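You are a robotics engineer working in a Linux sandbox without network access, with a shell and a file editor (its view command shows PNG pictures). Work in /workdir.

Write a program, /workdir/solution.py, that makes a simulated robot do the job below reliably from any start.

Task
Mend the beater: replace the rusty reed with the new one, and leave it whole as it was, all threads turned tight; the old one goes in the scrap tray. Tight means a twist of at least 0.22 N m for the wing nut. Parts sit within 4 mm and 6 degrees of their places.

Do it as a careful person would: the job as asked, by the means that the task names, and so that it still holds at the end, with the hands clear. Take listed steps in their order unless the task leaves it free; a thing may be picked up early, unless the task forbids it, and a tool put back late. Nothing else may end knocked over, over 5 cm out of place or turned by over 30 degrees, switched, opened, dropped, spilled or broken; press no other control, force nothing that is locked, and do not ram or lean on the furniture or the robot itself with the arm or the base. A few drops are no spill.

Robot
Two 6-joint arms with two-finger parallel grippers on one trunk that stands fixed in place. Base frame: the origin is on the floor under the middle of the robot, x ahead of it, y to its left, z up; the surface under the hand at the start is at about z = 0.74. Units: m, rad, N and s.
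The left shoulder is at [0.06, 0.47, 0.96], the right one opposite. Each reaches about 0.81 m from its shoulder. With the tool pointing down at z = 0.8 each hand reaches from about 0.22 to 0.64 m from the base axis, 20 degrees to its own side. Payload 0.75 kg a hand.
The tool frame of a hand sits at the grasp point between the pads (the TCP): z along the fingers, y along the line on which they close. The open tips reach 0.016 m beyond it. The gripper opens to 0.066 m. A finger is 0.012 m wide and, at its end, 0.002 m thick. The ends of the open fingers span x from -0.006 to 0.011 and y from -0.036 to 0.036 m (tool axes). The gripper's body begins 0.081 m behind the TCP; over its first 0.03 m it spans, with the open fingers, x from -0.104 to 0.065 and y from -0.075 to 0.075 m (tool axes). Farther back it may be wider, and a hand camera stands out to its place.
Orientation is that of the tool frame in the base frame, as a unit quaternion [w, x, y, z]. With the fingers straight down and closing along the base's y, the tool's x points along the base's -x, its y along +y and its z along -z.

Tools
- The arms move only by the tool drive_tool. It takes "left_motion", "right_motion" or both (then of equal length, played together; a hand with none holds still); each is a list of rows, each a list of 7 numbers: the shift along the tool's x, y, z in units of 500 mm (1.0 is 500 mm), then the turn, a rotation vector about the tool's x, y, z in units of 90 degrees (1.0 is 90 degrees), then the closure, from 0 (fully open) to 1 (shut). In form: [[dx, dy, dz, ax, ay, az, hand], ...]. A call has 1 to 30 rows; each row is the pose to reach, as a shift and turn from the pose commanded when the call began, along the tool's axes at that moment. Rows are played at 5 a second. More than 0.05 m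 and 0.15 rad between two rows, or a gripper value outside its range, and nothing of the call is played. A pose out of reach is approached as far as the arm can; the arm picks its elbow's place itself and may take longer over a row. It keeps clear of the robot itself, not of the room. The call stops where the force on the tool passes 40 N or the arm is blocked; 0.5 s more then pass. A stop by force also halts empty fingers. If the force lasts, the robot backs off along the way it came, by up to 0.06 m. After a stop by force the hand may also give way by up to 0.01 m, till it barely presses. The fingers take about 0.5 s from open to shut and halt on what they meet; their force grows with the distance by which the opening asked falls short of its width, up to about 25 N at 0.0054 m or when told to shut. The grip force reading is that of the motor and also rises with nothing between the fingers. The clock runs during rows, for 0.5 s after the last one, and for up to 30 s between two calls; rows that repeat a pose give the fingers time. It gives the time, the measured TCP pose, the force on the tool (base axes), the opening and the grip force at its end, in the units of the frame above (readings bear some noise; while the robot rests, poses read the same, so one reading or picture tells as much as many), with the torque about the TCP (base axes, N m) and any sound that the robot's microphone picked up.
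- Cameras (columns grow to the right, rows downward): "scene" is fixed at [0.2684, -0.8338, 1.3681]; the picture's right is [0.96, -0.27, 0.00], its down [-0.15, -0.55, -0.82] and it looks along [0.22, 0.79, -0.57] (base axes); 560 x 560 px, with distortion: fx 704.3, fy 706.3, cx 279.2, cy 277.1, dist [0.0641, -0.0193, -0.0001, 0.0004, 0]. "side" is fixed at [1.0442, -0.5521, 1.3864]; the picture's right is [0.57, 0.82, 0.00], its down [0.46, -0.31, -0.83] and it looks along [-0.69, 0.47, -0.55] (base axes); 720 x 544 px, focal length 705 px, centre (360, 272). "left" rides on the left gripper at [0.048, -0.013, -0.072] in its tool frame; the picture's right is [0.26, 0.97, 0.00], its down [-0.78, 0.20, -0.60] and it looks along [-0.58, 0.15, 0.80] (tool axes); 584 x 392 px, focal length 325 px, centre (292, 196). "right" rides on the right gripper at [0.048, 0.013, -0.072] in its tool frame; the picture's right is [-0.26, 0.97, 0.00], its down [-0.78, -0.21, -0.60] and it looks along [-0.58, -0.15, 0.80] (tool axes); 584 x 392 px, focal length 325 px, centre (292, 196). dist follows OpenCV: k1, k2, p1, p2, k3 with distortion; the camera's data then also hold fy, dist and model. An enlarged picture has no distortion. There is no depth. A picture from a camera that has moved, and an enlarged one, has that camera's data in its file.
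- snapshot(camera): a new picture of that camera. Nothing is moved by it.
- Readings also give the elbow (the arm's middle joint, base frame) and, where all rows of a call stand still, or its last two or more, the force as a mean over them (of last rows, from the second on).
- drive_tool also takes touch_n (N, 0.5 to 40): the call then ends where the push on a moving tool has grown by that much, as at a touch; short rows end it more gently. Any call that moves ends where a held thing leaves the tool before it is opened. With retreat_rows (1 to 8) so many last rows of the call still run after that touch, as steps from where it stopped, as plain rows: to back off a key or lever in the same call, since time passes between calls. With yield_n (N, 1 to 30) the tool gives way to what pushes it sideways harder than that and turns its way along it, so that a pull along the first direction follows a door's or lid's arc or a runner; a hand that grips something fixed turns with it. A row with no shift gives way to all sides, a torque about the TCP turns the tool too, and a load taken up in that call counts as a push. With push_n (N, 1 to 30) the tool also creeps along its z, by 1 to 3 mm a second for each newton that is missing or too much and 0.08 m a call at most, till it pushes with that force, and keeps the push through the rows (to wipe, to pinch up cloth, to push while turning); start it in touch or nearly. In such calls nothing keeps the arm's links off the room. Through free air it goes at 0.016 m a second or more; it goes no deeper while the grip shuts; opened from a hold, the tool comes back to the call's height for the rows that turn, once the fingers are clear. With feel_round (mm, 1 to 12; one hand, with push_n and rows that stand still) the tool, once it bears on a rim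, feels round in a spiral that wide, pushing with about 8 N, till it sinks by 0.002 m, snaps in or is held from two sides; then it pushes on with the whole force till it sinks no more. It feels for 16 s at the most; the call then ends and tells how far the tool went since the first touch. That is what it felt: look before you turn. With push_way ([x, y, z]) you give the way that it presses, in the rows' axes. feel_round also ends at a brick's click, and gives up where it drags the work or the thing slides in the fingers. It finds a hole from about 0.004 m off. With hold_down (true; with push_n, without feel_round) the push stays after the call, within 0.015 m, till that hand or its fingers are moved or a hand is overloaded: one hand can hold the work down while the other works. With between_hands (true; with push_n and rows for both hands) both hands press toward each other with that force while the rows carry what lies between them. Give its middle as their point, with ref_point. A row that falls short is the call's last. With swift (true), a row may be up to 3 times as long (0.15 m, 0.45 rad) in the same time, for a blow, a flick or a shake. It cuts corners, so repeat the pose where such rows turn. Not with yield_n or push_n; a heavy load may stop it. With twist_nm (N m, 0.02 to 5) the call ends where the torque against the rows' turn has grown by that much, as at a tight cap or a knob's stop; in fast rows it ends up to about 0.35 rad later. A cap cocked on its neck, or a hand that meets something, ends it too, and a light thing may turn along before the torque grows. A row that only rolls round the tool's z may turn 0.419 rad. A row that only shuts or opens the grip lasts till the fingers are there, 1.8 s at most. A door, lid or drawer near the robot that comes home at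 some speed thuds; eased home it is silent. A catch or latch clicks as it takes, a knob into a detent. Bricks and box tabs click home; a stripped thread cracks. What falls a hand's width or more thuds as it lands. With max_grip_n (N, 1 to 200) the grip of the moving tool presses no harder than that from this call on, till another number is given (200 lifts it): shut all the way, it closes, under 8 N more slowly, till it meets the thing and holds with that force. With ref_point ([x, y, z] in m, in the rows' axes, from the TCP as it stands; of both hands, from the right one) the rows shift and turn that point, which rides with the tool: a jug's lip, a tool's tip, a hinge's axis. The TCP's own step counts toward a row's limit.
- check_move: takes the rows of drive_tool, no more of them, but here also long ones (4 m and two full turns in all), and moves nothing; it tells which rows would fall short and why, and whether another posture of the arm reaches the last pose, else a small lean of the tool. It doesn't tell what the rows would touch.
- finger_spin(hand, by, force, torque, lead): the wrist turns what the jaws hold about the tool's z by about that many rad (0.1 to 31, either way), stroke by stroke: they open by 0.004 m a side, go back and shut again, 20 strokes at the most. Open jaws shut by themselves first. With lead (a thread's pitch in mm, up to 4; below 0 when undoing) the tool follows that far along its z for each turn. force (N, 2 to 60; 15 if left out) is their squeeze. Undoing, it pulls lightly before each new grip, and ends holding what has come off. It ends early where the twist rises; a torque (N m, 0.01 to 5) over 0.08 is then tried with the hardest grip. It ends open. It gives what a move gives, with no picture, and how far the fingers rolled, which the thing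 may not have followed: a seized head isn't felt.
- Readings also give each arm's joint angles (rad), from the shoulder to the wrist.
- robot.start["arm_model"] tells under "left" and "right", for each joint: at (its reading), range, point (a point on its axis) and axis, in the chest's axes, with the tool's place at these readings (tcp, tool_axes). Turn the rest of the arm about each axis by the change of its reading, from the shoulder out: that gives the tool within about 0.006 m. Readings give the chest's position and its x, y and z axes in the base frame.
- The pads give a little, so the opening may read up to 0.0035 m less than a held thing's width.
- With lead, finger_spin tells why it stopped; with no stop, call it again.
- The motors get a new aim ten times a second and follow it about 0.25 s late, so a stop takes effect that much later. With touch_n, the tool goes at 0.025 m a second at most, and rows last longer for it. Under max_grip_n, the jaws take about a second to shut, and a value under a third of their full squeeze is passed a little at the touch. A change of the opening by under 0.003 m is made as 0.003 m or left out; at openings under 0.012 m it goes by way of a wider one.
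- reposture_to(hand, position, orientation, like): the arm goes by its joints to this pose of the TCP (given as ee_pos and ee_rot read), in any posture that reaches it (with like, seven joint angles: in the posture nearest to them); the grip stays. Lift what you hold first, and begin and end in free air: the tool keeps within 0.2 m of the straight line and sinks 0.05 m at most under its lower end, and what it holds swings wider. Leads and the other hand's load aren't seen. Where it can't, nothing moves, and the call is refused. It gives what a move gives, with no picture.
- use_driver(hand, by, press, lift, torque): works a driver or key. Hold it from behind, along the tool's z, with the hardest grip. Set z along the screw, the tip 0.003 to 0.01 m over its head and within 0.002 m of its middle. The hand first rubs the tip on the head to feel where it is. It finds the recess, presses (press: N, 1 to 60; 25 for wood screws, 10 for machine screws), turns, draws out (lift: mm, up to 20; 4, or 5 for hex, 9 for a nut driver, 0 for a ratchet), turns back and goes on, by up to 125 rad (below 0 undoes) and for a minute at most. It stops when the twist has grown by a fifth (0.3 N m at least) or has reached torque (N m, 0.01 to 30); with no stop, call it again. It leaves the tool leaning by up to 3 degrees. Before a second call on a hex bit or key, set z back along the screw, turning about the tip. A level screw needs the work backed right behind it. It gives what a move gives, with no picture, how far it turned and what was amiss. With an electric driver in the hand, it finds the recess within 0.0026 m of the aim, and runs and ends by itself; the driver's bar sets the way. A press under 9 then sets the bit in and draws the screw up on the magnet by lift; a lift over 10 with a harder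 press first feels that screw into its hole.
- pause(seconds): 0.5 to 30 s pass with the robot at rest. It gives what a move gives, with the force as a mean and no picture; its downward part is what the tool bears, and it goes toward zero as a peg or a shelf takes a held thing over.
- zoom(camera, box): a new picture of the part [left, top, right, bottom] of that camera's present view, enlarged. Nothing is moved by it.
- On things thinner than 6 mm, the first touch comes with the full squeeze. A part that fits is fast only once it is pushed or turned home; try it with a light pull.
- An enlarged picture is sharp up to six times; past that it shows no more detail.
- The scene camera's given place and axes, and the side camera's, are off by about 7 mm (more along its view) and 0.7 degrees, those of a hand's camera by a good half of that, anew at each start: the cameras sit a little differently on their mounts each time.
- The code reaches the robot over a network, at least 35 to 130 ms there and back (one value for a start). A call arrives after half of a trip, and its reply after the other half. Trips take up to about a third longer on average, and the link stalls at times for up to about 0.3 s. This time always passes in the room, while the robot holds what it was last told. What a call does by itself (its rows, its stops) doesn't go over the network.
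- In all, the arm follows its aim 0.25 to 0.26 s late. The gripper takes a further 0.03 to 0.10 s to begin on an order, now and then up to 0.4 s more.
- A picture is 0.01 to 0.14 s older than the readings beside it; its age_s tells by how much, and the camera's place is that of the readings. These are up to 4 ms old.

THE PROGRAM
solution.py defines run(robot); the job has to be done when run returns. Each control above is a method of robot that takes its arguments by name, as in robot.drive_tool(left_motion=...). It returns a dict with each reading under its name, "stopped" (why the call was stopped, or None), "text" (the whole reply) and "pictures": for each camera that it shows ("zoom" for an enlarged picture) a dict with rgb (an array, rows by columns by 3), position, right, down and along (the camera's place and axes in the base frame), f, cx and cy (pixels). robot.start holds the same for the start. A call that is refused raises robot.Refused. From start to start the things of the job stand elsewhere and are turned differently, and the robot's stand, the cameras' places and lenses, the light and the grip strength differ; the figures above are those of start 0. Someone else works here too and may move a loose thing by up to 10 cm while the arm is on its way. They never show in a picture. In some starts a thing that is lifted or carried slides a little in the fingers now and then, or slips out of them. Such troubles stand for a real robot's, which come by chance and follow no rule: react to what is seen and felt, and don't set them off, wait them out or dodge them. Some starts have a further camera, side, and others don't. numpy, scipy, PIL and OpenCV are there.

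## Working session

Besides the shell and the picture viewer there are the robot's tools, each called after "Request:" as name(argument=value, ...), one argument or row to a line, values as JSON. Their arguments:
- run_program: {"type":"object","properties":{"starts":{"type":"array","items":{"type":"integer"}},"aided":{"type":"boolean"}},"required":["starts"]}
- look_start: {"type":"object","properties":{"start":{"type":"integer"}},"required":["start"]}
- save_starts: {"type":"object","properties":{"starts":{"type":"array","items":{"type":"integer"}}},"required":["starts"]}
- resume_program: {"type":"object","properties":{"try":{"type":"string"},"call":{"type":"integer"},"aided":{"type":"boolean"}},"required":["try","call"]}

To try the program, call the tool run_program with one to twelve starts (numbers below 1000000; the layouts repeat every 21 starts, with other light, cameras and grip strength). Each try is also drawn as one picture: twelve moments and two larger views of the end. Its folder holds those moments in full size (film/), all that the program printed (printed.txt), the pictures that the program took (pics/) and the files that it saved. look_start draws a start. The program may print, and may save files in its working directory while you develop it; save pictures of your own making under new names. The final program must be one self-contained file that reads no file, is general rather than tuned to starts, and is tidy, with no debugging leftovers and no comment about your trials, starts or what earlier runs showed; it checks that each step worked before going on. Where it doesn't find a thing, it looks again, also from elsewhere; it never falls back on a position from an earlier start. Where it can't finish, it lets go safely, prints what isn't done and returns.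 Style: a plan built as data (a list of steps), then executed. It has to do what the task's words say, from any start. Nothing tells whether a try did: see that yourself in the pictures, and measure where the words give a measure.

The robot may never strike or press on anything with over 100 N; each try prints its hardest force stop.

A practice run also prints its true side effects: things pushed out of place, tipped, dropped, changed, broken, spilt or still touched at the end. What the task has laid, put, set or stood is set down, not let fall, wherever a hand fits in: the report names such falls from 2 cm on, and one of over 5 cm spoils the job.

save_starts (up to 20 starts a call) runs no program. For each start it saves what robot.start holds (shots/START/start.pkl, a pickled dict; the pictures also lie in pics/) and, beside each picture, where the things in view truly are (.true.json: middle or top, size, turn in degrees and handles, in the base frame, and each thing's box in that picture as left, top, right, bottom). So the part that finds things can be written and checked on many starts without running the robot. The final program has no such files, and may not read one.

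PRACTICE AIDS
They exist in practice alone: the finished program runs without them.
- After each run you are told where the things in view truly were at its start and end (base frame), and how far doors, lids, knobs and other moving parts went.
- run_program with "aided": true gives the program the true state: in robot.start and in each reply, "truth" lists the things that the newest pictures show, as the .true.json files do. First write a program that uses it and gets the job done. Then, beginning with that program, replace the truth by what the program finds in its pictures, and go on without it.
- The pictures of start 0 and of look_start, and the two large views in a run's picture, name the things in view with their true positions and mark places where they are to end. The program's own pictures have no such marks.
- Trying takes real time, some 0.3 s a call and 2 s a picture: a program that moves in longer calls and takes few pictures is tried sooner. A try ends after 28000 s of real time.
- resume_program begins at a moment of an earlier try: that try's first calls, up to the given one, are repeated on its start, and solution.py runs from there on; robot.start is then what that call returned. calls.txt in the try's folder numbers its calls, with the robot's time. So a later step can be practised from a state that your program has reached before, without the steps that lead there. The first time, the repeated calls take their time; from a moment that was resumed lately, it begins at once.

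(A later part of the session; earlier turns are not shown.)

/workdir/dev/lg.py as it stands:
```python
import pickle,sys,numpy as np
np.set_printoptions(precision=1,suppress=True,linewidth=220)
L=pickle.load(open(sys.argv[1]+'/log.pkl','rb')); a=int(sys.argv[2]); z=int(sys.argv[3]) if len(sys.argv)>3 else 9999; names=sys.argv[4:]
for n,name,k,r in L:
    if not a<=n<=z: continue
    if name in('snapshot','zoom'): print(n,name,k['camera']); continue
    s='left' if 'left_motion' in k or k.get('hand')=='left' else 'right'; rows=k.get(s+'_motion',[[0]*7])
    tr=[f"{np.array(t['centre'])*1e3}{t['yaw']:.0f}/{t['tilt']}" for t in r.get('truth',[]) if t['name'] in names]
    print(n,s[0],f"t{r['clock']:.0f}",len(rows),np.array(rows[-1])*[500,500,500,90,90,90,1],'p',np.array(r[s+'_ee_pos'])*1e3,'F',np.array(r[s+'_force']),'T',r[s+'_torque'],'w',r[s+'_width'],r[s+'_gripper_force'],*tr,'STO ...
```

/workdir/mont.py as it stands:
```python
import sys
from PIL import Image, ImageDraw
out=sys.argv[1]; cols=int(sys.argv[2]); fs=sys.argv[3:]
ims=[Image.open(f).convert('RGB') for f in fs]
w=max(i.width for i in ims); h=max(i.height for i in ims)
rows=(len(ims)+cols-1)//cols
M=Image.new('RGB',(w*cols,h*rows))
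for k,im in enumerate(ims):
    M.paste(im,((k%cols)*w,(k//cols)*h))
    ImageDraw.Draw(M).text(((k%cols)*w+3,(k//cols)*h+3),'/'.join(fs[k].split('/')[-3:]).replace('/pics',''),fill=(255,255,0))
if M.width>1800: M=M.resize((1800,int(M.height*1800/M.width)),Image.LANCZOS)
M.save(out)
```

```bash
cd /workdir; cat src/g_moves.py src/h_plans.py src/z_run.py; cat dev/go.py dev/harness.py
```

```text
# ---------------------------------------------------------------- getting about

HOIST, HOISTS = 0.045, sorted(itertools.product(range(6), repeat=2), key=sum)


def hand(place=(0, 0, 0), heading=0.0, lean=0.0):
    """A tool pose with the fingers down, then swung toward where the camera looks."""
    return flat(*place, heading) @ turned(-Y * lean) @ DOWN


class Mover(Bench):
    """Takes the arms about without touching anything, and finds places to look from."""

    def __init__(self, robot):
        super().__init__(robot)
        self.keep_out = []

    def other(self, arm):
        return self.right if arm is self.left else self.left

    def surroundings(self, *skipped):
        """All solids but those of these things and of what rides on them."""
        things = [thing for thing in self.belief.things if not any(thing.rides_on(skip) for skip in skipped)]
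        return [solid for thing in things for solid in thing.solids()] + [(FURNITURE, self.table.pose)] + self.keep_out

    def route(self, arm, target):
        """Joint readings that lead to a pose with room to spare, the lowest such way; or None."""
        bases = [thing for thing in self.belief.things if thing.parent is self.table and thing.found] + [self.other(arm)]
        obstacles = [[solid for thing in self.belief.things if thing.rides_on(base) for solid in thing.solids()]
                     for base in bases] + [[(FURNITURE, self.table.pose)]] + [[solid] for solid in self.keep_out]
        obstacles, end = [Solids(solids) for solids in obstacles], arm.solve(target)

        def rooms(q):
            body = Solids(arm.body(q))
            return np.array([body.room(obstacle) for obstacle in obstacles])

        ends = [(links(q)[-1, :2, 3], rooms(q)) for q in (arm.joints, end)]
        if ends[1][1].min() < -0.002 or ease_of(end) < -0.05:
            return None

        @functools.cache
        def clear(a, b):
            count = int(max(norm(links(a)[-1, :3, 3] - links(b)[-1, :3, 3]) / 0.02, np.abs(np.subtract(b, a)).max() / 0.12))
            for q in np.linspace(a, b, count + 2)[1:]:
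                need = np.minimum(*(room + 0.2 * norm(links(q)[-1, :2, 3] - place) for place, room in ends))
                if np.any(rooms(q) < np.minimum(need, 0.028) - 0.003):
                    return False
            return True

        for detour in ([], [self.rest_pose(arm)]):
            for up, down in HOISTS:
                stops = ([arm.hoisted(arm.pose, HOIST * (i + 1)) for i in range(up)] + detour
                         + [arm.hoisted(target, HOIST * (down - i)) for i in range(down)])
                route = [np.clip(arm.solve(stop), *JOINT_RANGE.T) for stop in stops] + [end]
                if all(clear(tuple(a), tuple(b)) for a, b in zip([arm.joints] + route, route)):
                    return route
        return None

    def travel(self, arm, target):
        route = self.route(arm, target)
        if route is None and self.rest(self.other(arm)):
            route = self.route(arm, target)
        if route is None:
            raise Trouble(f"the {arm.name} arm finds no free way")
        self.check(arm, arm.swing(route, 0.12 if arm.load else 0.22))

    def check(self, arm, stopped):
        if stopped:
            raise Trouble(f"the {arm.name} arm was stopped: {stopped}")

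    @staticmethod
    def rest_pose(arm):
        return hand((0.3, 0.38 * arm.sign, 1.1), -50 * DEG * arm.sign, 8 * DEG)

    def rest(self, arm):
        """Take an empty hand out of the way; gives whether it moved."""
        away = norm(gap(arm.pose, self.rest_pose(arm))[:3]) > 0.05 and not arm.load
        route = away and self.route(arm, self.rest_pose(arm))
        if route:
            self.check(arm, arm.swing(route, 0.25))
        return bool(route)

    def vantage(self, arm, points, heading, slope, distance, also=(), leeway=180):
        """A free tool pose from which the arm's camera sees the points well.

        It looks, as nearly as may be, along that heading, by that slope off the vertical and from that far;
        the heading may be missed by so many degrees."""
        around, lens, mount = Solids(self.surroundings(arm) + list(also)), self.lenses[arm.camera], arm.camera.value
        screens, middle = self.other(arm).solids(), (points.min(axis=0) + points.max(axis=0)) / 2
        swerves = [s for s in (0, 15, -15, 30, -30, 50, -50, 75, -75, 110, -110, 180) if abs(s) <= leeway]
        changes = itertools.product(swerves, (0, -12, 12, -25, 25), (1, 1.2, 0.85, 1.45, 1.8), (0.4, 0.2, 0))
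        costs = {change: abs(change[0]) / 60 + abs(change[1]) / 25 + abs(np.log(change[2])) * 2.5 for change in changes}
        best, best_cost = None, np.inf
        for (swerve, tip, scale, above), cost in sorted(costs.items(), key=lambda item: item[1]):
            if cost >= best_cost:
                break
            way = mount[:3, :3] @ unit(Z - above * Y)
            axes = hand((0, 0, 0), heading + swerve * DEG, slope + tip * DEG - np.arccos(way[2]))[:3, :3]
            eye = middle - axes @ way * distance * scale
            tool = pose(eye - axes @ mount[:3, 3], axes)
            if arm.ease(tool) > 0.03:
                shown = lens.inside(lens.pixels(points, tool @ mount), 15)
                shown &= ~blocked(eye, points, screens + arm.finger_solids(tool, arm.width), 0.002)
                cost += 4 * (1 - shown.mean())
                if cost < best_cost and Solids(arm.body(arm.solve(tool))).room(around) > 0.025:
                    best, best_cost = tool, cost
        return best

    def go_to_look(self, arm, *wishes):
        """Take a free arm's camera to such a place; gives whether there was one."""
        tool = None if arm.load else self.vantage(arm, *wishes)
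        route = tool is not None and self.route(arm, tool)
        if route:
            self.check(arm, arm.swing(route))
        return bool(route)

    def find(self, thing, near, reach=0.15):
        """Search for a thing round a pose: with the scene camera, then with each hand's from several sides."""
        region = near[:3, 3] + min(0.7 * reach, 0.15) * np.array([X, -X, Y, -Y])
        for side in (None, 0, -70, 70):
            for arm in sorted(self.arms, key=lambda arm: norm(arm.shoulder - near[:3, 3])):
                if side is None:
                    view = self.view(self.scene, region + Z * 0.05 if reach < 0.2 else None)
                elif self.go_to_look(arm, region, (side - 30 * arm.sign) * DEG, 30 * DEG, 0.3 if thing.shape is NUT else 0.36):
                    view = self.view(arm.camera)
                else:
                    continue
                if self.search(view, thing, near, reach):
                    return
                if side is None and not self.rest(arm) and not self.rest(self.other(arm)):
                    break
        raise Trouble(f"the {thing.name} is not to be found")


# ---------------------------------------------------------------- choosing grasps and places

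def pinches(top, depth, offsets=(0,)):
    """Ways to hold a long thing across its thickness: the tool's pose on it, and what speaks against that.

    The fingers reach so many mm below its top, or as far as the hand's body lets them."""
    found = []
    for offset, lean, heading in itertools.product(offsets, range(-24, 37, 6), (90, -90)):
        tool = hand((0, offset * MM, 0), heading * DEG, lean * DEG) @ pose(-FINGER_TIP)
        clearance = min(at(tool, part.corners)[:, 2].min() for part in PALM) / MM
        reach = min(depth - 5 * abs(np.sin(lean * DEG)), clearance - 9)
        cost = 0.3 * (lean / 45) ** 2 + 0.3 * (offset / 30) ** 2 + 0.1 * (lean < 0) + 0.015 * (depth - reach)
        found.append((raised(tool, (top - reach) * MM), cost))
    return found


class Handling:
    """How a kind of thing is held, how far it is lifted out of its seat and how much room it takes on the mat."""

    def __init__(self, grasps, width, spare, lift, space=()):
        self.grasps, self.width, self.opening, self.lift, self.space = grasps, width, width + spare, lift, space


REED_DEPTH, CRAMPED = 36, 2.0
FOR_FRAME = Handling(pinches(135, 21), 0.034, 0.024, 0.012)
FOR_CAP = Handling(pinches(24, 20.5), 0.034, 0.022, 0.05, [box(25, 154, (3, 60)), box(52, 30, (3, 80)), box(78, 30, (80, 200))])
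FOR_REED = Handling(pinches(90, REED_DEPTH, (0, -13, 13, -26, 26)), 0.012, 0.028, 0.04, [box(30, 122, (3, 95))])
FOR_NUT = Handling([(hand(Z * 0.0185, heading), 0) for heading in (0, np.pi)], 0.04, 0.013, 0.03, [box(20, 46, (3, 40))])
TRAY_FLOOR, TRAY_SIDE, REED_HEIGHT, LAST_LEAN = 0.004, 0.0595, 0.09, 76 * DEG


class Planner(Mover):
    """Works out which arm holds what, how, and where things are put."""

    def handling(self, thing):
        return (FOR_FRAME if thing is self.frame else FOR_CAP if thing is self.cap
                else FOR_NUT if thing.shape is NUT else FOR_REED)

    def seat(self, thing):
        """Where a part is put on the frame; a nut, at the start of its thread."""
        if thing.shape is NUT:
            return pose((0, STUD_SPAN if thing is self.nuts["left"] else -STUD_SPAN, THREAD_TOP))
        return CAP_SEAT if thing is self.cap else REED_SEAT

    def neighbours(self, *things):
        """What stands on the table besides these things."""
        return Solids([solid for solid in self.surroundings(*self.arms, *things) if solid[0] is not FURNITURE])

    def choose(self, thing, stations, gone=(), near=()):
        """The cost, arm and grasp that best serve to hold a thing at all these poses; None if there is none.

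        What is gone will be out of the way by then; the fingers may come close to what is near.
        A cost of CRAMPED or more means that there is next to no room or reach to spare."""
        handling, options = self.handling(thing), []
        held = thing.parent in self.arms
        for arm in [thing.parent] if held else self.arms:
            for grasp, cost in [(inv(thing.value), 0)] if held else handling.grasps:
                eases = (arm.ease(place @ grasp) for place in stations)
                eases = list(itertools.takewhile(lambda ease: ease > -0.02, eases))
                if len(eases) == len(stations):
                    options.append((cost + max(0.35 - min(eases), 0) + CRAMPED * (min(eases) < 0.06), arm, grasp))
        if not options:
            return None
        wide = Solids(self.surroundings(*self.arms, thing, *gone))
        close = self.neighbours(thing, *gone, *near)
        found = []
        for cost, arm, grasp in sorted(options, key=lambda option: option[0])[:30]:
            rooms = (min(Solids(arm.solids(arm.solve(place @ grasp))).room(wide),
                         Solids(arm.finger_solids(place @ grasp, handling.opening)).room(close) + 0.005)
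                     for place in stations)
            rooms = list(itertools.takewhile(lambda room: room > 0.002 * (not held), rooms))
            if len(rooms) == len(stations):
                found.append((cost + CRAMPED * (min(rooms) < 0.007), arm, grasp))
                if min(rooms) >= 0.007:
                    break
        return min(found, key=lambda option: option[0], default=None)

    def ways_out(self, thing, place):
        """A thing's poses from its place out into the free; a reed leaves the frame over the posts, to the front."""
        if self.handling(thing) is FOR_REED and norm(gap(self.frame.pose @ REED_SEAT, place)[:3]) < 0.02:
            return [place, raised(place, 0.091), pose(-0.045 * self.frame.pose[:3, 0]) @ raised(place, 0.105)]
        return [place, raised(place, self.handling(thing).lift)]

    def spot(self, thing, gone=(), reserved=()):
        """The cost, arm and grasp for laying a thing aside, and the free place on the mat for it; or None."""
        here, space = thing.pose, self.handling(thing).space
        yaws = np.arange(0, 360, 45) * DEG if thing.shape is NUT else yaw_of(here) + np.arange(-60, 61, 15) * DEG
        places = [flat(x, here[1, 3] + y, self.table.pose[2, 3], yaw) for x in np.arange(0.26, 0.62, 0.015)
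                  for y in np.arange(-0.3, 0.31, 0.02) for yaw in yaws]
        margins = self.mat.margins(thing.shape, places)
        around = Solids(self.surroundings(*self.arms, thing, *gone) + list(reserved))
        ranked = sorted((norm(gap(here, place) * (1, 1, 0, 0, 0, 0.1 * (thing is self.cap))) + 4 * max(0.035 - margin, 0), i)
                        for i, (place, margin) in enumerate(zip(places, margins)) if margin > 0.012)
        free = (places[i] for _, i in ranked if Solids([(space, places[i])]).room(around) > 0.002)
        start = [] if thing.parent in self.arms else self.ways_out(thing, here)
        found = []
        for place in itertools.islice(free, 60 if start else 2000):
            choice = self.choose(thing, start + [place, raised(place, 0.03)], gone)
            found += [choice + (place,)] if choice else []
            if sum(option[0] < CRAMPED for option in found) >= (8 if start else 40) or (choice and choice[0] < 0.1):
                break
        return min(found, key=lambda option: option[0], default=None)

    def tipping(self, place, side, lean):
        """The shifts of the open hand by which a reed that leans in the tray is let down on the lower finger's tip."""
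        def edge(angle):
            return REED_HEIGHT * (side * np.sin(angle) * self.tray.pose[:3, 0] + np.cos(angle) * Z)
        reed = self.old_reed
        depth = REED_HEIGHT - at(inv(reed.value), FINGER_TIP)[2] if reed.parent in self.arms else REED_DEPTH * MM
        out = max(depth - 0.015, 0) * place[:3, 2]
        first = lean + np.arcsin((FULL_OPENING - FOR_REED.width) / 2 / REED_HEIGHT)
        return [pose(out + edge(angle) - edge(first)) @ place for angle in np.linspace(first, LAST_LEAN, 4)]

    def scrap_place(self, gone=()):
        """The cost, arm and grasp for the rusty reed, where it is leant in the tray and how it is let down; or None."""
        reed, found = self.old_reed, []
        start = [] if reed.parent in self.arms else self.ways_out(reed, reed.pose)
        for side, lean, flip in itertools.product((1, -1), np.array((20, 8)) * DEG, (0, np.pi)):
            foot = (-side * (TRAY_SIDE - 0.012), 0, TRAY_FLOOR + 0.004 * np.sin(lean))
            place = self.tray.pose @ pose(foot, turn(Y * side * lean) @ turn(Z * flip))
            path = self.tipping(place, side, lean)
            choice = self.choose(reed, start + [raised(place, 0.04), place, path[-1]], gone, [self.tray])
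            found += [(choice[0] + 0.1 * (lean < 0.2),) + choice[1:] + (place, path)] if choice else []
        return min(found, key=lambda option: option[0], default=None)

    def seat_for(self, part, gone=()):
        """The cost, arm and grasp for putting a part on the frame, and its seat, any way round; or None."""
        start = [] if part.parent in self.arms else self.ways_out(part, part.pose)
        seats = [self.seat(part) @ turned(Z * yaw * DEG) for yaw in range(0, 360, 30 if part.shape is NUT else 180)]
        choices = [(self.choose(part, start + self.ways_out(part, self.frame.pose @ seat), gone), seat) for seat in seats]
        return min((choice + (seat,) for choice, seat in choices if choice), key=lambda option: option[0], default=None)

    def slide_choice(self, place):
        """The cost, arm and grasp for sliding the beater to a place, and a pose to pass on the way; or None."""
        here, around = self.frame.pose, self.neighbours(self.frame)

        def room(a, b):
            return min(Solids([(FRAME, nudged(a, gap(a, b) * share))]).room(around) for share in (0.25, 0.5, 0.75, 1))

        passes = [pose(Y * aside) @ nudged(here, gap(here, place) * share)
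                  for aside in (0, 0.01, -0.01, 0.022, -0.022, 0.035, -0.035) for share in (0.5, 0.25, 0.75)]
        rooms = [min(room(here, via), room(place, via), 0.02) for via in passes]
        choice = max(rooms) > min(0.008, 0.7 * room(here, here), 0.7 * room(place, place)) and self.choose(
            self.frame, [here, raised(here, 0.02), place])
        return choice + (passes[np.argmax(rooms)],) if choice else None

    def effort(self):
        """What speaks against doing the job with the beater where it is."""
        nuts, total = list(self.nuts.values()), 0.0
        for plan in ([lambda nut=nut: self.choose(nut, self.ways_out(nut, nut.pose)) for nut in nuts]
                     + [lambda: self.seat_for(self.new_reed, nuts + [self.cap, self.old_reed]),
                        lambda: self.scrap_place(nuts + [self.cap]), lambda: self.spot(self.cap, nuts)]):
            choice = plan()
            if choice is None:
                return np.inf
            total += choice[0]
        return total

    def work_place(self):
        """Where on the mat the arms can best work on the beater; None if that is where it stands."""
        here, kept = self.frame.pose, self.frame.value
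        places = [flat(x, here[1, 3] + y, here[2, 3], yaw * DEG) for x in np.arange(0.35, 0.5, 0.01)
                  for y in np.arange(-0.12, 0.121, 0.015) for yaw in (0, 10, -10, 20, -20)]

        def drawback(place):
            points = at(place, (STUD_SPAN * Y, -STUD_SPAN * Y, 0 * Y))[:, :2]
            far = np.array([np.linalg.norm(points - arm.shoulder[:2], axis=1) for arm in self.arms])
            return (5 * np.maximum(far[:, :2].min(axis=0) - 0.53, 0).sum() + 3 * np.maximum(far[:, 2] - 0.58, 0).sum()
                    + norm(gap(here, place) * (0.5, 0.5, 0, 0, 0, 0.3)))

        around = self.neighbours(self.frame)
        margins = self.mat.margins(FRAME[1:], places)         # at a pinch, the foot's rim may stand over the edge
        ranked = sorted((drawback(place) + 8 * max(0.035 - margin, 0), i)
                        for i, (place, margin) in enumerate(zip(places, margins)) if margin > 0.003)
        free = (places[i] for _, i in ranked if Solids([(FRAME, places[i])]).room(around) > 0.015)
        found = [(self.effort(), None)]
        for place in itertools.islice(free, 60):
            if sum(effort < CRAMPED for effort, _ in found) > 3 or found[0][0] < 0.3:
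                break
            choice = self.slide_choice(place)
            self.frame.value = inv(self.table.pose) @ place
            effort = self.effort() + choice[0] + 0.2 if choice else np.inf
            self.frame.value = kept
            found += [(effort, place)] * bool(effort < np.inf)
        effort, place = min(found, key=lambda option: option[0])
        if effort == np.inf:
            raise Trouble("there is no place where the arms reach all parts of the beater")
        return place


PLAN = [("find the beater", Job.survey),
        ("find the new reed", lambda job: job.locate(job.block, -0.22)),
        ("find the scrap tray", lambda job: job.locate(job.tray, 0.27)),
        ("bring the beater within reach", Job.fetch_beater),
        ("take off the right nut", lambda job: job.unscrew("right")),
        ("take off the left nut", lambda job: job.unscrew("left")),
        ("take off the cap", Job.remove_cap),
        ("lay the rusty reed in the tray", Job.scrap_reed),
        ("set the new reed in the frame", Job.fit_reed),
        ("put the cap back", Job.fit_cap),
        ("screw the right nut on tight", lambda job: job.screw_on("right")),
        ("screw the left nut on tight", lambda job: job.screw_on("left")),
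        ("put the beater back in its place", Job.return_beater),
        ("take the hands clear", Job.clear_hands)]
TRIES = 5


def carry_out(robot, job, words, step):
    """Try a step until it has worked; gives whether it did."""
    for attempt in range(TRIES):
        try:
            if attempt:
                job.recover()
            step(job)
            return True
        except (Trouble, robot.Refused) as trouble:
            print(f"Trying to {words}: {trouble}.")
    return False


def run(robot):
    job = Job(robot)
    for number, (words, step) in enumerate(PLAN):
        if not carry_out(robot, job, words, step):
            for arm in job.arms:
                with contextlib.suppress(Trouble, robot.Refused):
                    job.put_down(arm)
            print("Not done: " + "; ".join(words for words, _ in PLAN[number:]) + ".")
            return
    print("The beater is mended.")
def note(*a): open('trace.txt','a').write(' '.join(map(str,a))+'\n')
def _wrap(cls,name,after):
    f=getattr(cls,name)
    def g(s,*a,**k):
        r=f(s,*a,**k); note(s.link.robot.n,name,after(s,r,*a,**k)); return r
    setattr(cls,name,g)
_wrap(Job,'align',lambda s,r,arm,goal,keys,*a:s.misfit(arm.load,goal,keys).ravel()/MM)
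_wrap(Job,'stroke',lambda s,r,arm,nut,*a,**k:f'z{nut.value[2,3]/MM:.2f} j{arm.joints[5]:.2f} T{arm.twist:.2f} w{arm.width} {"STOP" if r else ""}')
_wrap(Job,'shut_on',lambda s,r,arm,thing:f'{arm.name} {thing.name} w{arm.width}')
_wrap(Job,'see_load',lambda s,r,arm,view:f'{r} w{arm.width} {mm(arm.load.value)}')
_rec=Job.recover
def _recover(s):
    open(f'stateR_{s.link.robot.n}.pkl','wb').write(dumps(s)); _rec(s)
Job.recover=_recover
_init=Trouble.__init__
def _tinit(s,*a):
    _init(s,*a); note(_R[0].n,'TROUBLE',a,'>'.join(f.name for f in traceback.extract_stack()[-6:-1]))
Trouble.__init__=_tinit
_R=[None]
def run(robot):
    R=_R[0]=Rec(robot,N0); first=0
    if STATE:
        job=restored(R); first=job.step
    else: job=Job(R)
    try:
        if STATE and getattr(job,'busy',False): job.recover()
        for i,(words,step) in enumerate(PLAN):
            if i<first or i>=LAST: continue
            job.step=i; job.busy=False; open(f'state{i}_{R.n}.pkl','wb').write(dumps(job)); job.busy=True
            note(f'[{i}] {words} call {R.n} t {job.link.reply["clock"]:.0f}')
            if not carry_out(R,job,words,step): print('FAILED',i); break
        else: print('DONE')
        job.step=i+1; job.busy=False; open(f'stateE_{R.n}.pkl','wb').write(dumps(job)); note('end',R.n,job.link.reply['clock'])
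    except Exception: print(brief()); note(traceback.format_exc()); open(f'stateX_{R.n}.pkl','wb').write(dumps(job))
    finally: R.save()


# ---- development only
import pickle, io, time, base64, zlib, traceback, os
np.set_printoptions(precision=2, suppress=True, linewidth=200)
class _P(pickle.Pickler):
    def persistent_id(s, o):
        if isinstance(o, type) and globals().get(o.__name__) is o and o.__name__ in ('Part','Belief','Thing','Arm','Link','Bench','Job','View','Marks','Sighting','Mat','Trouble','Handling','Mover','Planner','Solids'): return o.__name__
        if isinstance(o, Rec): return '@robot'
        if isinstance(o, list):
            for n in ('FRAME','CAP','NUT','BLOCK','TRAY','PALM','FURNITURE','NEIGHBOURS'):
                if o is globals()[n]: return n
        if isinstance(o, np.ndarray) and o.ndim == 3 and o.size > 100000: return '@image'
def dumps(o):
    f = io.BytesIO(); _P(f).dump(o); return zlib.compress(f.getvalue())
def loads(b, robot=None):
    class U(pickle.Unpickler):
        def persistent_load(s, i): return robot if i == '@robot' else None if i == '@image' else globals()[i]
    return U(io.BytesIO(zlib.decompress(b))).load()
class Rec:
    def __init__(s, robot, n=0): s.robot, s.start, s.Refused, s.log, s.n, s.truth = robot, robot.start, robot.Refused, [], n, robot.start.get('truth', [])
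    def __getattr__(s, name):
        def f(**k):
            t0 = time.time(); r = getattr(s.robot, name)(**k); s.n += 1; r['real'] = time.time() - t0
            s.truth = r.get('truth', s.truth)
            s.log.append((s.n, name, k, {a: b for a, b in r.items() if a != 'pictures'}))
            if s.n % 20 == 0: s.save()
            if r.get('stopped') or r.get('heard'): open('trace.txt', 'a').write(f"{s.n} STOP {name} {(r['stopped'] or '')[:90]} {r.get('heard') or ''}\n")
            return r
        return f
    def save(s): pickle.dump(s.log, open('log.pkl', 'wb'))
    def true(s, name): return [(np.array(t['centre']) * 1e3, t['yaw'], t['tilt']) for t in s.truth if t['name'] == name]
def mm(p): return np.r_[p[:3, 3] * 1e3, np.degrees(turn_of(p))]
def err(a, b): return gap(a, b) * [1e3, 1e3, 1e3, 57.3, 57.3, 57.3]
_see, _view, _k = Bench.see, Bench.view, [0]
def _dev_view(s, camera, points=None):
    v = _view(s, camera, points); v.n = s.link.robot.n
    cv2.imwrite(f'v{v.n:04d}.png', v.rgb[:, :, ::-1].astype(np.uint8)); pickle.dump((camera.name, v.focal, v.centre), open(f'v{v.n:04d}.pkl', 'wb')); return v
_sight = sight
_last = [None]
def sight(view, things):
    _last[0] = _sight(view, things); return _last[0]
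def _dev_see(s, view, things, *a, **k):
    _k[0] += 1; tag = f'see{getattr(view, "n", 0):04d}_{_k[0]:03d}'; t0 = time.process_time()
    open(tag + '.pkl', 'wb').write(dumps((s, view.camera, things)))
    rel = inv(view.camera.pose) @ things[0].pose; before = things[0].pose; sp = things[0].spread_from(view.camera)
    _last[0] = None; ok = _see(s, view, things, *a, **k); g = _last[0]
    if g is None: open('sees.txt', 'a').write(f'{tag} {view.camera.name[:5]} {things[0].name} too few\n'); return ok
    st = s.belief.state(); s.belief.restore(g.state)
    d = err(view.camera.pose @ rel, things[0].pose)
    cv2.imwrite(tag + '.jpg', draw(view, g.marks)[:, :, ::-1], [1, 92]); s.belief.restore(st)
    open('sees.txt', 'a').write(f'{tag} {view.camera.name[:5]} {"+".join(t.name for t in things)} ok={ok} n={g.count} share={g.share:.2f} surprise={g.surprise:.1f} moved={d} prior={sp * [1e3, 1e3, 1e3, 57.3, 57.3, 57.3]} {time.process_time() - t0:.1f}s\n')
    return ok
Bench.see, Bench.view = _dev_see, _dev_view
def restored(R):
    b = loads(base64.b64decode(STATE), R); b.link.reply = R.start
    for a in b.arms: a.read(R.start)
    return b
def show(b,arm,tag,target=None,names=('wing nut','loom beater')):
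    r=b.link.reply; R=b.link.robot
    print(tag,R.n,'t',r['clock'],'' if target is None else err(target,arm.pose),'w',arm.width,'F',r[arm.name+'_force'],'Tz',r[arm.name+'_torque'][2],*[f'{p.astype(int).tolist()}{y:.0f}/{t}' for n in names for p,y,t in R.true(n)])
def brief():
    import sys
    t, e, tb = sys.exc_info(); return ' > '.join(f'{f.name}:{f.lineno}' for f in traceback.extract_tb(tb)[1:]) + f' {t.__name__}: {e}'
def tr(R,*names):
    return ' '.join(f'{n.split()[-1]}{p.round().astype(int).tolist()}{y:.0f}/{t}' for n in names for p,y,t in R.true(n))
```

```bash
cd /workdir; ls runs | tail -12; cat runs/021_start2/trace.txt | tail -22; tail -12 runs/021_start2/sees.txt | cut -c1-250; ls runs/021_start2 | grep -E 'v02|see02|state'
```

```text
020_start3
020_start4
020_start7
020_start9
021_start1
021_start14
021_start19
021_start2
021_start4
021_start6
021_start7
021_start9
152 stroke z139.74 j-1.07 T-0.09 w0.0392 
159 stroke z140.26 j-1.03 T-0.03 w0.0389 
161 stroke z140.76 j-1.03 T-0.04 w0.0392 
163 stroke z141.26 j-1.03 T-0.00 w0.0392 
170 stroke z141.54 j-0.96 T-0.02 w0.0381 
172 stroke z142.04 j-0.96 T-0.03 w0.0389 
173 shut_on left left nut w0.0389
175 see_load True w0.0389 [  0.    -0.05  23.2  179.39   1.28  -1.29]
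178 see_load True w0.0389 [ -0.13   0.12  25.63 179.55   0.57  -0.5 ]
[6] take off the cap call 183 t 439
191 shut_on right cap w0.0336
193 see_load True w0.0336 [   3.62   -0.09   19.87  121.07 -120.82  -12.91]
195 see_load True w0.0336 [   3.49   -0.13   19.88  121.05 -120.85  -12.95]
[7] lay the rusty reed in the tray call 200 t 469
213 shut_on left rusty reed w0.0078
215 see_load False w0.0078 [  15.95   -0.08   72.17 -113.82 -113.98   24.53]
220 TROUBLE ('the scrap tray is not where it was',) <module>>run>carry_out>scrap_reed>confirm
223 TROUBLE ('the left arm finds no free way',) <module>>run>carry_out>scrap_reed>travel
225 TROUBLE ('the left arm finds no free way',) <module>>run>carry_out>scrap_reed>travel
226 TROUBLE ('the left arm finds no free way',) <module>>run>carry_out>scrap_reed>travel
227 TROUBLE ('the left arm finds no free way',) <module>>run>carry_out>scrap_reed>travel
end 227 533.8
see0190_068 right beater+cap ok=True n=184 share=1.00 surprise=0.9 moved=[-0.3   0.41  0.02  0.03  0.05 -0.  ] prior=[0.51 0.65 0.4  0.1  0.1  0.1 ] 0.1s
see0193_069 right cap ok=True n=127 share=1.00 surprise=0.2 moved=[ 0.08  0.19  0.23 -0.11 -0.1  -0.1 ] prior=[0.68 0.89 0.8  1.64 0.75 0.72] 0.4s
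see0193_070 right beater ok=True n=20 share=1.00 surprise=0.2 moved=[ 0.28  0.04  0.02  0.   -0.02  0.15] prior=[1.26 1.3  0.49 0.12 0.12 0.41] 0.0s
see0195_071 right cap ok=True n=129 share=1.00 surprise=0.1 moved=[ 0.01  0.13  0.02 -0.01 -0.03  0.02] prior=[0.27 0.83 0.43 0.24 0.54 0.13] 0.0s
see0200_072 right cap ok=True n=122 share=1.00 surprise=0.3 moved=[ 0.89  0.04  0.   -0.01 -0.02 -0.15] prior=[1.64 1.79 0.77 0.15 0.16 1.51] 0.4s
see0203_073 left  beater ok=True n=201 share=0.94 surprise=2.8 moved=[-0.92  0.72 -1.49  0.19  0.12 -0.05] prior=[1.32 1.44 0.92 0.17 0.17 0.32] 0.5s
see0203_074 left  rusty reed ok=False n=116 share=0.59 surprise=0.0 moved=[-0.09  0.01  0.02  0.03 -0.1   0.01] prior=[0.79 0.92 0.33 0.71 0.7  0.23] 0.6s
see0205_075 left  beater ok=True n=172 share=0.92 surprise=0.2 moved=[ 0.09 -0.24  0.2  -0.01 -0.    0.04] prior=[0.82 0.9  0.74 0.14 0.14 0.14] 0.0s
see0205_076 left  rusty reed ok=False n=157 share=0.64 surprise=0.0 moved=[-0.06  0.02  0.01  0.1  -0.05  0.01] prior=[0.78 0.89 0.28 0.71 0.7  0.22] 0.7s
see0207_077 left  beater ok=True n=129 share=0.94 surprise=1.6 moved=[-0.09 -0.25 -0.48  0.05  0.03 -0.  ] prior=[0.43 0.59 0.46 0.1  0.09 0.1 ] 0.0s
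see0207_078 left  rusty reed ok=False n=166 share=0.63 surprise=3.3 moved=[ 0.16 -0.13  0.07 -1.17 -0.33  0.06] prior=[0.78 0.88 0.26 0.71 0.7  0.22] 0.7s
see0215_079 left  beater ok=True n=20 share=1.00 surprise=1.0 moved=[-1.33 -0.18 -0.16 -0.01  0.09  0.18] prior=[1.46 1.43 0.82 0.15 0.15 0.42] 0.4s
see0200_072.jpg
see0200_072.pkl
see0203_073.jpg
see0203_073.pkl
see0203_074.jpg
see0203_074.pkl
see0205_075.jpg
see0205_075.pkl
see0205_076.jpg
see0205_076.pkl
see0207_077.jpg
see0207_077.pkl
see0207_078.jpg
see0207_078.pkl
see0215_079.jpg
see0215_079.pkl
state0_0.pkl
state1_24.pkl
state2_30.pkl
state3_38.pkl
state4_56.pkl
state5_117.pkl
state6_183.pkl
state7_200.pkl
stateE_227.pkl
stateR_220.pkl
stateR_223.pkl
stateR_225.pkl
stateR_226.pkl
v0200.pkl
v0200.png
v0203.pkl
v0203.png
v0205.pkl
v0205.png
v0207.pkl
v0207.png
v0215.pkl
v0215.png
v0217.pkl
v0217.png
v0219.pkl
v0219.png
v0223.pkl
v0223.png
```

```bash
cd /workdir; grep -v stroke runs/021_start7/trace.txt | tail -60 | cut -c1-200; cat dev/slips.py; python dev/slips.py runs/021_start*
```

```text
281 see_load True w0.0059 [   4.45    0.46   65.15 -120.72 -120.68   13.81]
281 align [ 0.4  -0.56  1.72  0.08 -0.56  1.25]
283 see_load True w0.0059 [   4.45    0.47   65.11 -120.69 -120.69   13.83]
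284 see_load True w0.0059 [   4.54    0.54   65.16 -120.7  -120.74   13.91]
[9] put the cap back call 289 t 614
302 shut_on left cap w0.0336
304 see_load True w0.0336 [   3.45    0.18   19.82 -127.61 -126.75   -0.04]
305 STOP drive_tool stopped in row 10 (left hand): the held thing left the tool; the commanded pose is now the thud
305 TROUBLE ('the left arm was stopped: stopped in row 10 (left hand): the held thing left the tool; the commanded pose is now the measured one',) carry_out>fit_cap>fit>travel>check
321 shut_on right cap w0.0334
323 see_load True w0.0334 [  1.81  -0.38  19.21 114.35 113.98  23.9 ]
326 see_load True w0.0333 [  1.77  -0.45  19.44 114.45 113.98  24.  ]
327 see_load True w0.0333 [-24.09  -0.41   6.74 114.88 114.07  23.75]
330 see_load True w0.0333 [-24.67  -0.24   7.4  114.6  114.15  23.77]
331 see_load True w0.0333 [-24.53  -0.22   7.39 114.68 114.11  23.85]
335 see_load True w0.0333 [-24.61  -0.27   7.61 114.57 114.17  23.8 ]
336 see_load True w0.0333 [-24.66  -0.16   7.43 114.68 114.09  23.73]
336 align [-0.74  0.66  1.39 -0.22  0.66  0.92]
342 see_load True w0.0334 [-24.69  -0.18   7.57 114.66 114.12  23.68]
343 see_load True w0.0334 [-24.71  -0.2    7.74 114.87 114.41  23.35]
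355 TROUBLE ('the cap does not sit in its place',) <module>>run>carry_out>fit_cap>fit
364 shut_on left cap w0.0334
366 see_load True w0.0334 [   3.04    0.08   17.88  127.13 -127.09   -0.32]
369 see_load True w0.0334 [   3.05    0.05   17.69  127.07 -127.06   -0.38]
370 see_load True w0.0334 [   3.47    0.21   18.    127.15 -126.98    0.16]
373 see_load True w0.0334 [   3.47    0.2    17.93  127.13 -126.97    0.17]
374 see_load True w0.0334 [   1.97    0.2    18.01  127.19 -127.22    0.45]
376 see_load True w0.0334 [   1.82    0.2    18.03  127.23 -127.05    0.31]
377 see_load True w0.0334 [   1.82    0.27   18.26  127.19 -127.      0.28]
379 see_load True w0.0334 [   1.8     0.27   18.13  127.18 -126.97    0.27]
380 see_load True w0.0334 [   1.78    0.32   18.26  127.13 -126.94    0.24]
380 align [ 0.11  0.15 -0.7  -1.06  0.16 -0.77]
384 see_load True w0.0334 [   1.76    0.3    18.14  127.12 -126.93    0.28]
385 see_load True w0.0334 [   1.69    0.32   18.18  127.11 -126.92    0.31]
390 TROUBLE ('the beater has been moved',) run>carry_out>fit_cap>fit>confirm
408 shut_on left cap w0.0334
410 see_load True w0.0334 [   3.43    0.08   14.18 -126.06  126.97   -1.74]
413 see_load True w0.0334 [   3.38    0.     13.85 -126.11  127.14   -1.62]
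414 see_load True w0.0334 [   3.97    0.27   14.25 -126.22  127.27   -2.63]
417 see_load True w0.0334 [   3.39    0.26   14.16 -126.3   127.27   -2.62]
418 see_load True w0.0334 [   3.44    0.27   14.3  -126.25  127.22   -2.53]
422 see_load True w0.0334 [   3.49    0.26   14.18 -126.31  127.22   -2.5 ]
423 see_load True w0.0334 [   3.47    0.26   14.19 -126.3   127.21   -2.49]
423 align [ 0.54  0.09  0.81 -0.01  0.09  0.82]
429 see_load True w0.0334 [   3.44    0.24   14.12 -126.35  127.23   -2.45]
430 see_load True w0.0334 [   3.35    0.23   14.15 -126.33  127.29   -2.29]
438 TROUBLE ('the cap does not sit in its place',) <module>>run>carry_out>fit_cap>fit
452 shut_on left cap w0.0336
454 see_load True w0.0336 [   3.27   -0.55   14.7   127.15 -127.36    0.61]
457 see_load True w0.0334 [   3.23   -0.62   14.51  126.98 -127.31    0.47]
458 see_load True w0.0334 [   3.19    0.     14.97  126.25 -126.55    2.45]
461 see_load True w0.0334 [   3.19   -0.01   14.87  126.21 -126.55    2.4 ]
462 see_load True w0.0334 [   3.19    0.17   15.01  125.99 -126.34    2.93]
466 see_load True w0.0334 [   3.2     0.16   14.92  125.97 -126.31    2.89]
467 see_load True w0.0334 [   3.19    0.26   14.98  125.89 -126.22    3.28]
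467 align [ 0.51  0.3  -0.55  0.32  0.3  -0.42]
470 see_load True w0.0334 [   3.16    0.26   15.06  125.9  -126.1     3.12]
471 see_load True w0.0334 [   3.24    0.3    15.08  125.65 -125.86    2.81]
476 TROUBLE ('the cap does not sit in its place',) <module>>run>carry_out>fit_cap>fit
end 476 977.6
# in-hand jumps and things that moved by themselves
import pickle,sys,numpy as np
from scipy.spatial.transform import Rotation as Ro
np.set_printoptions(precision=0,suppress=True,linewidth=220)
N=('wing nut','new reed','rusty reed','reed cap')
for d in sys.argv[1:]:
    L=pickle.load(open(d+'/log.pkl','rb')); out=[]; last={}; g=0
    for n,name,k,r in L:
        if name!='drive_tool': continue
        s='left' if 'left_motion' in k else 'right'; rows=np.array(k[s+'_motion']); g=max(g,r[s+'_gripper_force'])
        held=r[s+'_gripper_force']>5 and 'twist_nm' not in k
        p=np.array(r[s+'_ee_pos']); w,x,y,z=r[s+'_ee_rot']; R=Ro.from_quat([x,y,z,w]).as_matrix()
        c=[t for t in r.get('truth',[]) if t['name'] in N and (s not in last or t['name']==last[s][0])]
        if not c or not(held or (r['stopped'] and s in last)) or abs(rows[-1,6]-.5303)<.001: last.pop(s,None); continue
        t=min(c,key=lambda t:np.linalg.norm(np.array(t['centre'])-p)); o=R.T@(np.array(t['centre'])-p)*1e3
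        if s in last and (abs(o[2]-last[s][1][2])>3.5 or abs(r[s+'_width']-last[s][2])>.0009 or abs(o[0]-last[s][1][0])>6):
            out.append(f"{n}{s[0]} {t['name'][-6:]} z{last[s][3]*1e3:.0f}-{p[2]*1e3:.0f} d{o-last[s][1]} w{last[s][2]*1e3:.0f}>{r[s+'_width']*1e3:.0f} tilt{t['tilt']}")
        last[s]=(t['name'],o,r[s+'_width'],p[2])
    print(d[5:],f'grip{g:.0f}','; '.join(out[:7]))
021_start1 grip34 
021_start14 grip34 163l ng nut z926-921 d[10. -2.  1.] w37>37 tilt2; 200l y reed z943-858 d[-8.  2.  5.] w9>9 tilt8; 218r w reed z856-945 d[7. 2. 1.] w6>6 tilt0
021_start19 grip34 216l y reed z934-854 d[15. -0.  5.] w7>7 tilt8; 234r w reed z858-942 d[-8. -4.  2.] w7>7 tilt1; 247r w reed z919-923 d[ 1.  1. -6.] w7>5 tilt1
021_start2 grip25 
021_start4 grip32 201l y reed z947-944 d[-11.   3.  -3.] w8>7 tilt19
021_start6 grip34 197l y reed z940-851 d[ 2. -1. -6.] w7>5 tilt18; 215r w reed z856-941 d[-1.  2. -4.] w7>7 tilt0
021_start7 grip31 111r ng nut z931-933 d[-11.  -2.   0.] w39>39 tilt1; 173l ng nut z928-812 d[ 7. -5. -0.] w39>39 tilt1; 207l y reed z940-1016 d[10. -3.  1.] w7>7 tilt13; 305l ed cap z807-1011 d[-15. -75. 249.] w34>22 tilt180
021_start9 grip25 
```

```bash
cd /workdir; python mont.py /tmp/m.png 3 runs/021_start2/v0207.png runs/021_start2/v0215.png runs/021_start2/v0217.png runs/021_start2/v0219.png runs/021_start2/v0223.png runs/021_start2/see0207_078.jpg; cat runs/021_start2/calls.txt | sed -n 213,230p | cut -c1-150; python dev/lg.py runs/021_start2 213 227 'rusty reed' 'scrap tray' | cut -c1-260
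```

```text
213 496.1 s drive_tool
214 501.7 s drive_tool
215 501.9 s snapshot
216 510.5 s drive_tool
217 510.6 s snapshot
218 515.2 s drive_tool
219 515.3 s snapshot
220 521.4 s drive_tool
221 522.8 s drive_tool
222 524.0 s drive_tool
223 524.1 s zoom
224 530.1 s drive_tool
225 531.3 s drive_tool
226 532.5 s drive_tool
227 533.8 s drive_tool
213 l t496 4 [0. 0. 0. 0. 0. 0. 1.] p [355.3 -95.9 843.6] F [-5.7  9.9 -0.1] T [-0.13, 0.0, 0.0] w 0.0078 25.3 [ 359. -107.  816.]-82/1 [464. 159. 752.]-78/0  
214 l t502 25 [ -49.5  -44.  -108.9   -0.6   -1.1   -0.3    1. ] p [ 313.  -101.4  946.9] F [  8.9 -17.3  -0.8] T [0.16, 0.15, -0.06] w 0.0078 24.6 [ 316. -112.  919.]-81/0 [464. 159. 752.]-78/0  
215 snapshot left
216 l t510 24 [275.  180.7  -8.  -52.9  17.2 -76.7   1. ] p [449.  171.7 854.8] F [ 1.4 -1.8  2.2] T [0.09, 0.12, 0.08] w 0.0078 24.8 [461. 186. 829.]12/18 [464. 159. 752.]-78/0  
217 snapshot left
218 r t515 19 [-252.2  316.6  268.     3.5  -30.2   14.2    0.2] p [258.9  48.3 882.2] F [0.1 1.3 3.6] T [-0.12, 0.04, -0.19] w 0.0557 0.1 [461. 187. 828.]12/19 [464. 159. 752.]-78/0  
219 snapshot right
220 r t521 19 [   6.8 -369.9 -315.6   -3.2   30.7  -14.     0.2] p [ 300.1 -381.1 1102.9] F [5.9 2.6 3. ] T [-0.02, -0.17, -0.03] w 0.0557 0.0 [460. 187. 827.]12/19 [464. 159. 752.]-78/0  
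221 l t523 3 [ -9.4   2.9 -17.2   1.2  -0.6  -0.7   1. ] p [447.9 173.2 857. ] F [ 2.1 -2.5 -6. ] T [-0.07, -0.06, -0.1] w 0.0078 25.1 [460. 188. 831.]12/19 [464. 159. 752.]-78/0  
222 r t524 3 [0.  0.  0.  0.  0.  0.  0.2] p [ 299.6 -381.2 1102.6] F [4.7 2.1 2.1] T [-0.05, -0.17, -0.04] w 0.0557 0.1 [460. 188. 832.]12/19 [464. 159. 752.]-78/0  
223 zoom scene
224 l t530 2 [-0.6  0.7 -1.4 -0.  -0.   0.   1. ] p [448.6 172.3 859.6] F [ 3.9 -5.4 -6.2] T [-0.05, -0.09, -0.09] w 0.0078 24.7 [460. 186. 833.]12/19 [464. 159. 752.]-78/0  
225 r t531 3 [0.  0.  0.  0.  0.  0.  0.2] p [ 299.  -381.3 1102.4] F [3.5 2.2 1.6] T [0.0, -0.13, -0.03] w 0.0557 0.0 [460. 186. 834.]12/19 [464. 159. 752.]-78/0  
226 r t532 3 [0.  0.  0.  0.  0.  0.  0.2] p [ 298.9 -381.3 1102.4] F [3.5 1.8 1.3] T [-0.03, -0.12, 0.01] w 0.0557 0.1 [460. 186. 834.]12/19 [464. 159. 752.]-78/0  
227 r t534 3 [0.  0.  0.  0.  0.  0.  0.2] p [ 298.8 -381.3 1102.4] F [3.5 1.5 0.9] T [-0.01, -0.11, -0.02] w 0.0557 0.0 [460. 186. 835.]12/19 [464. 159. 752.]-78/0  
```

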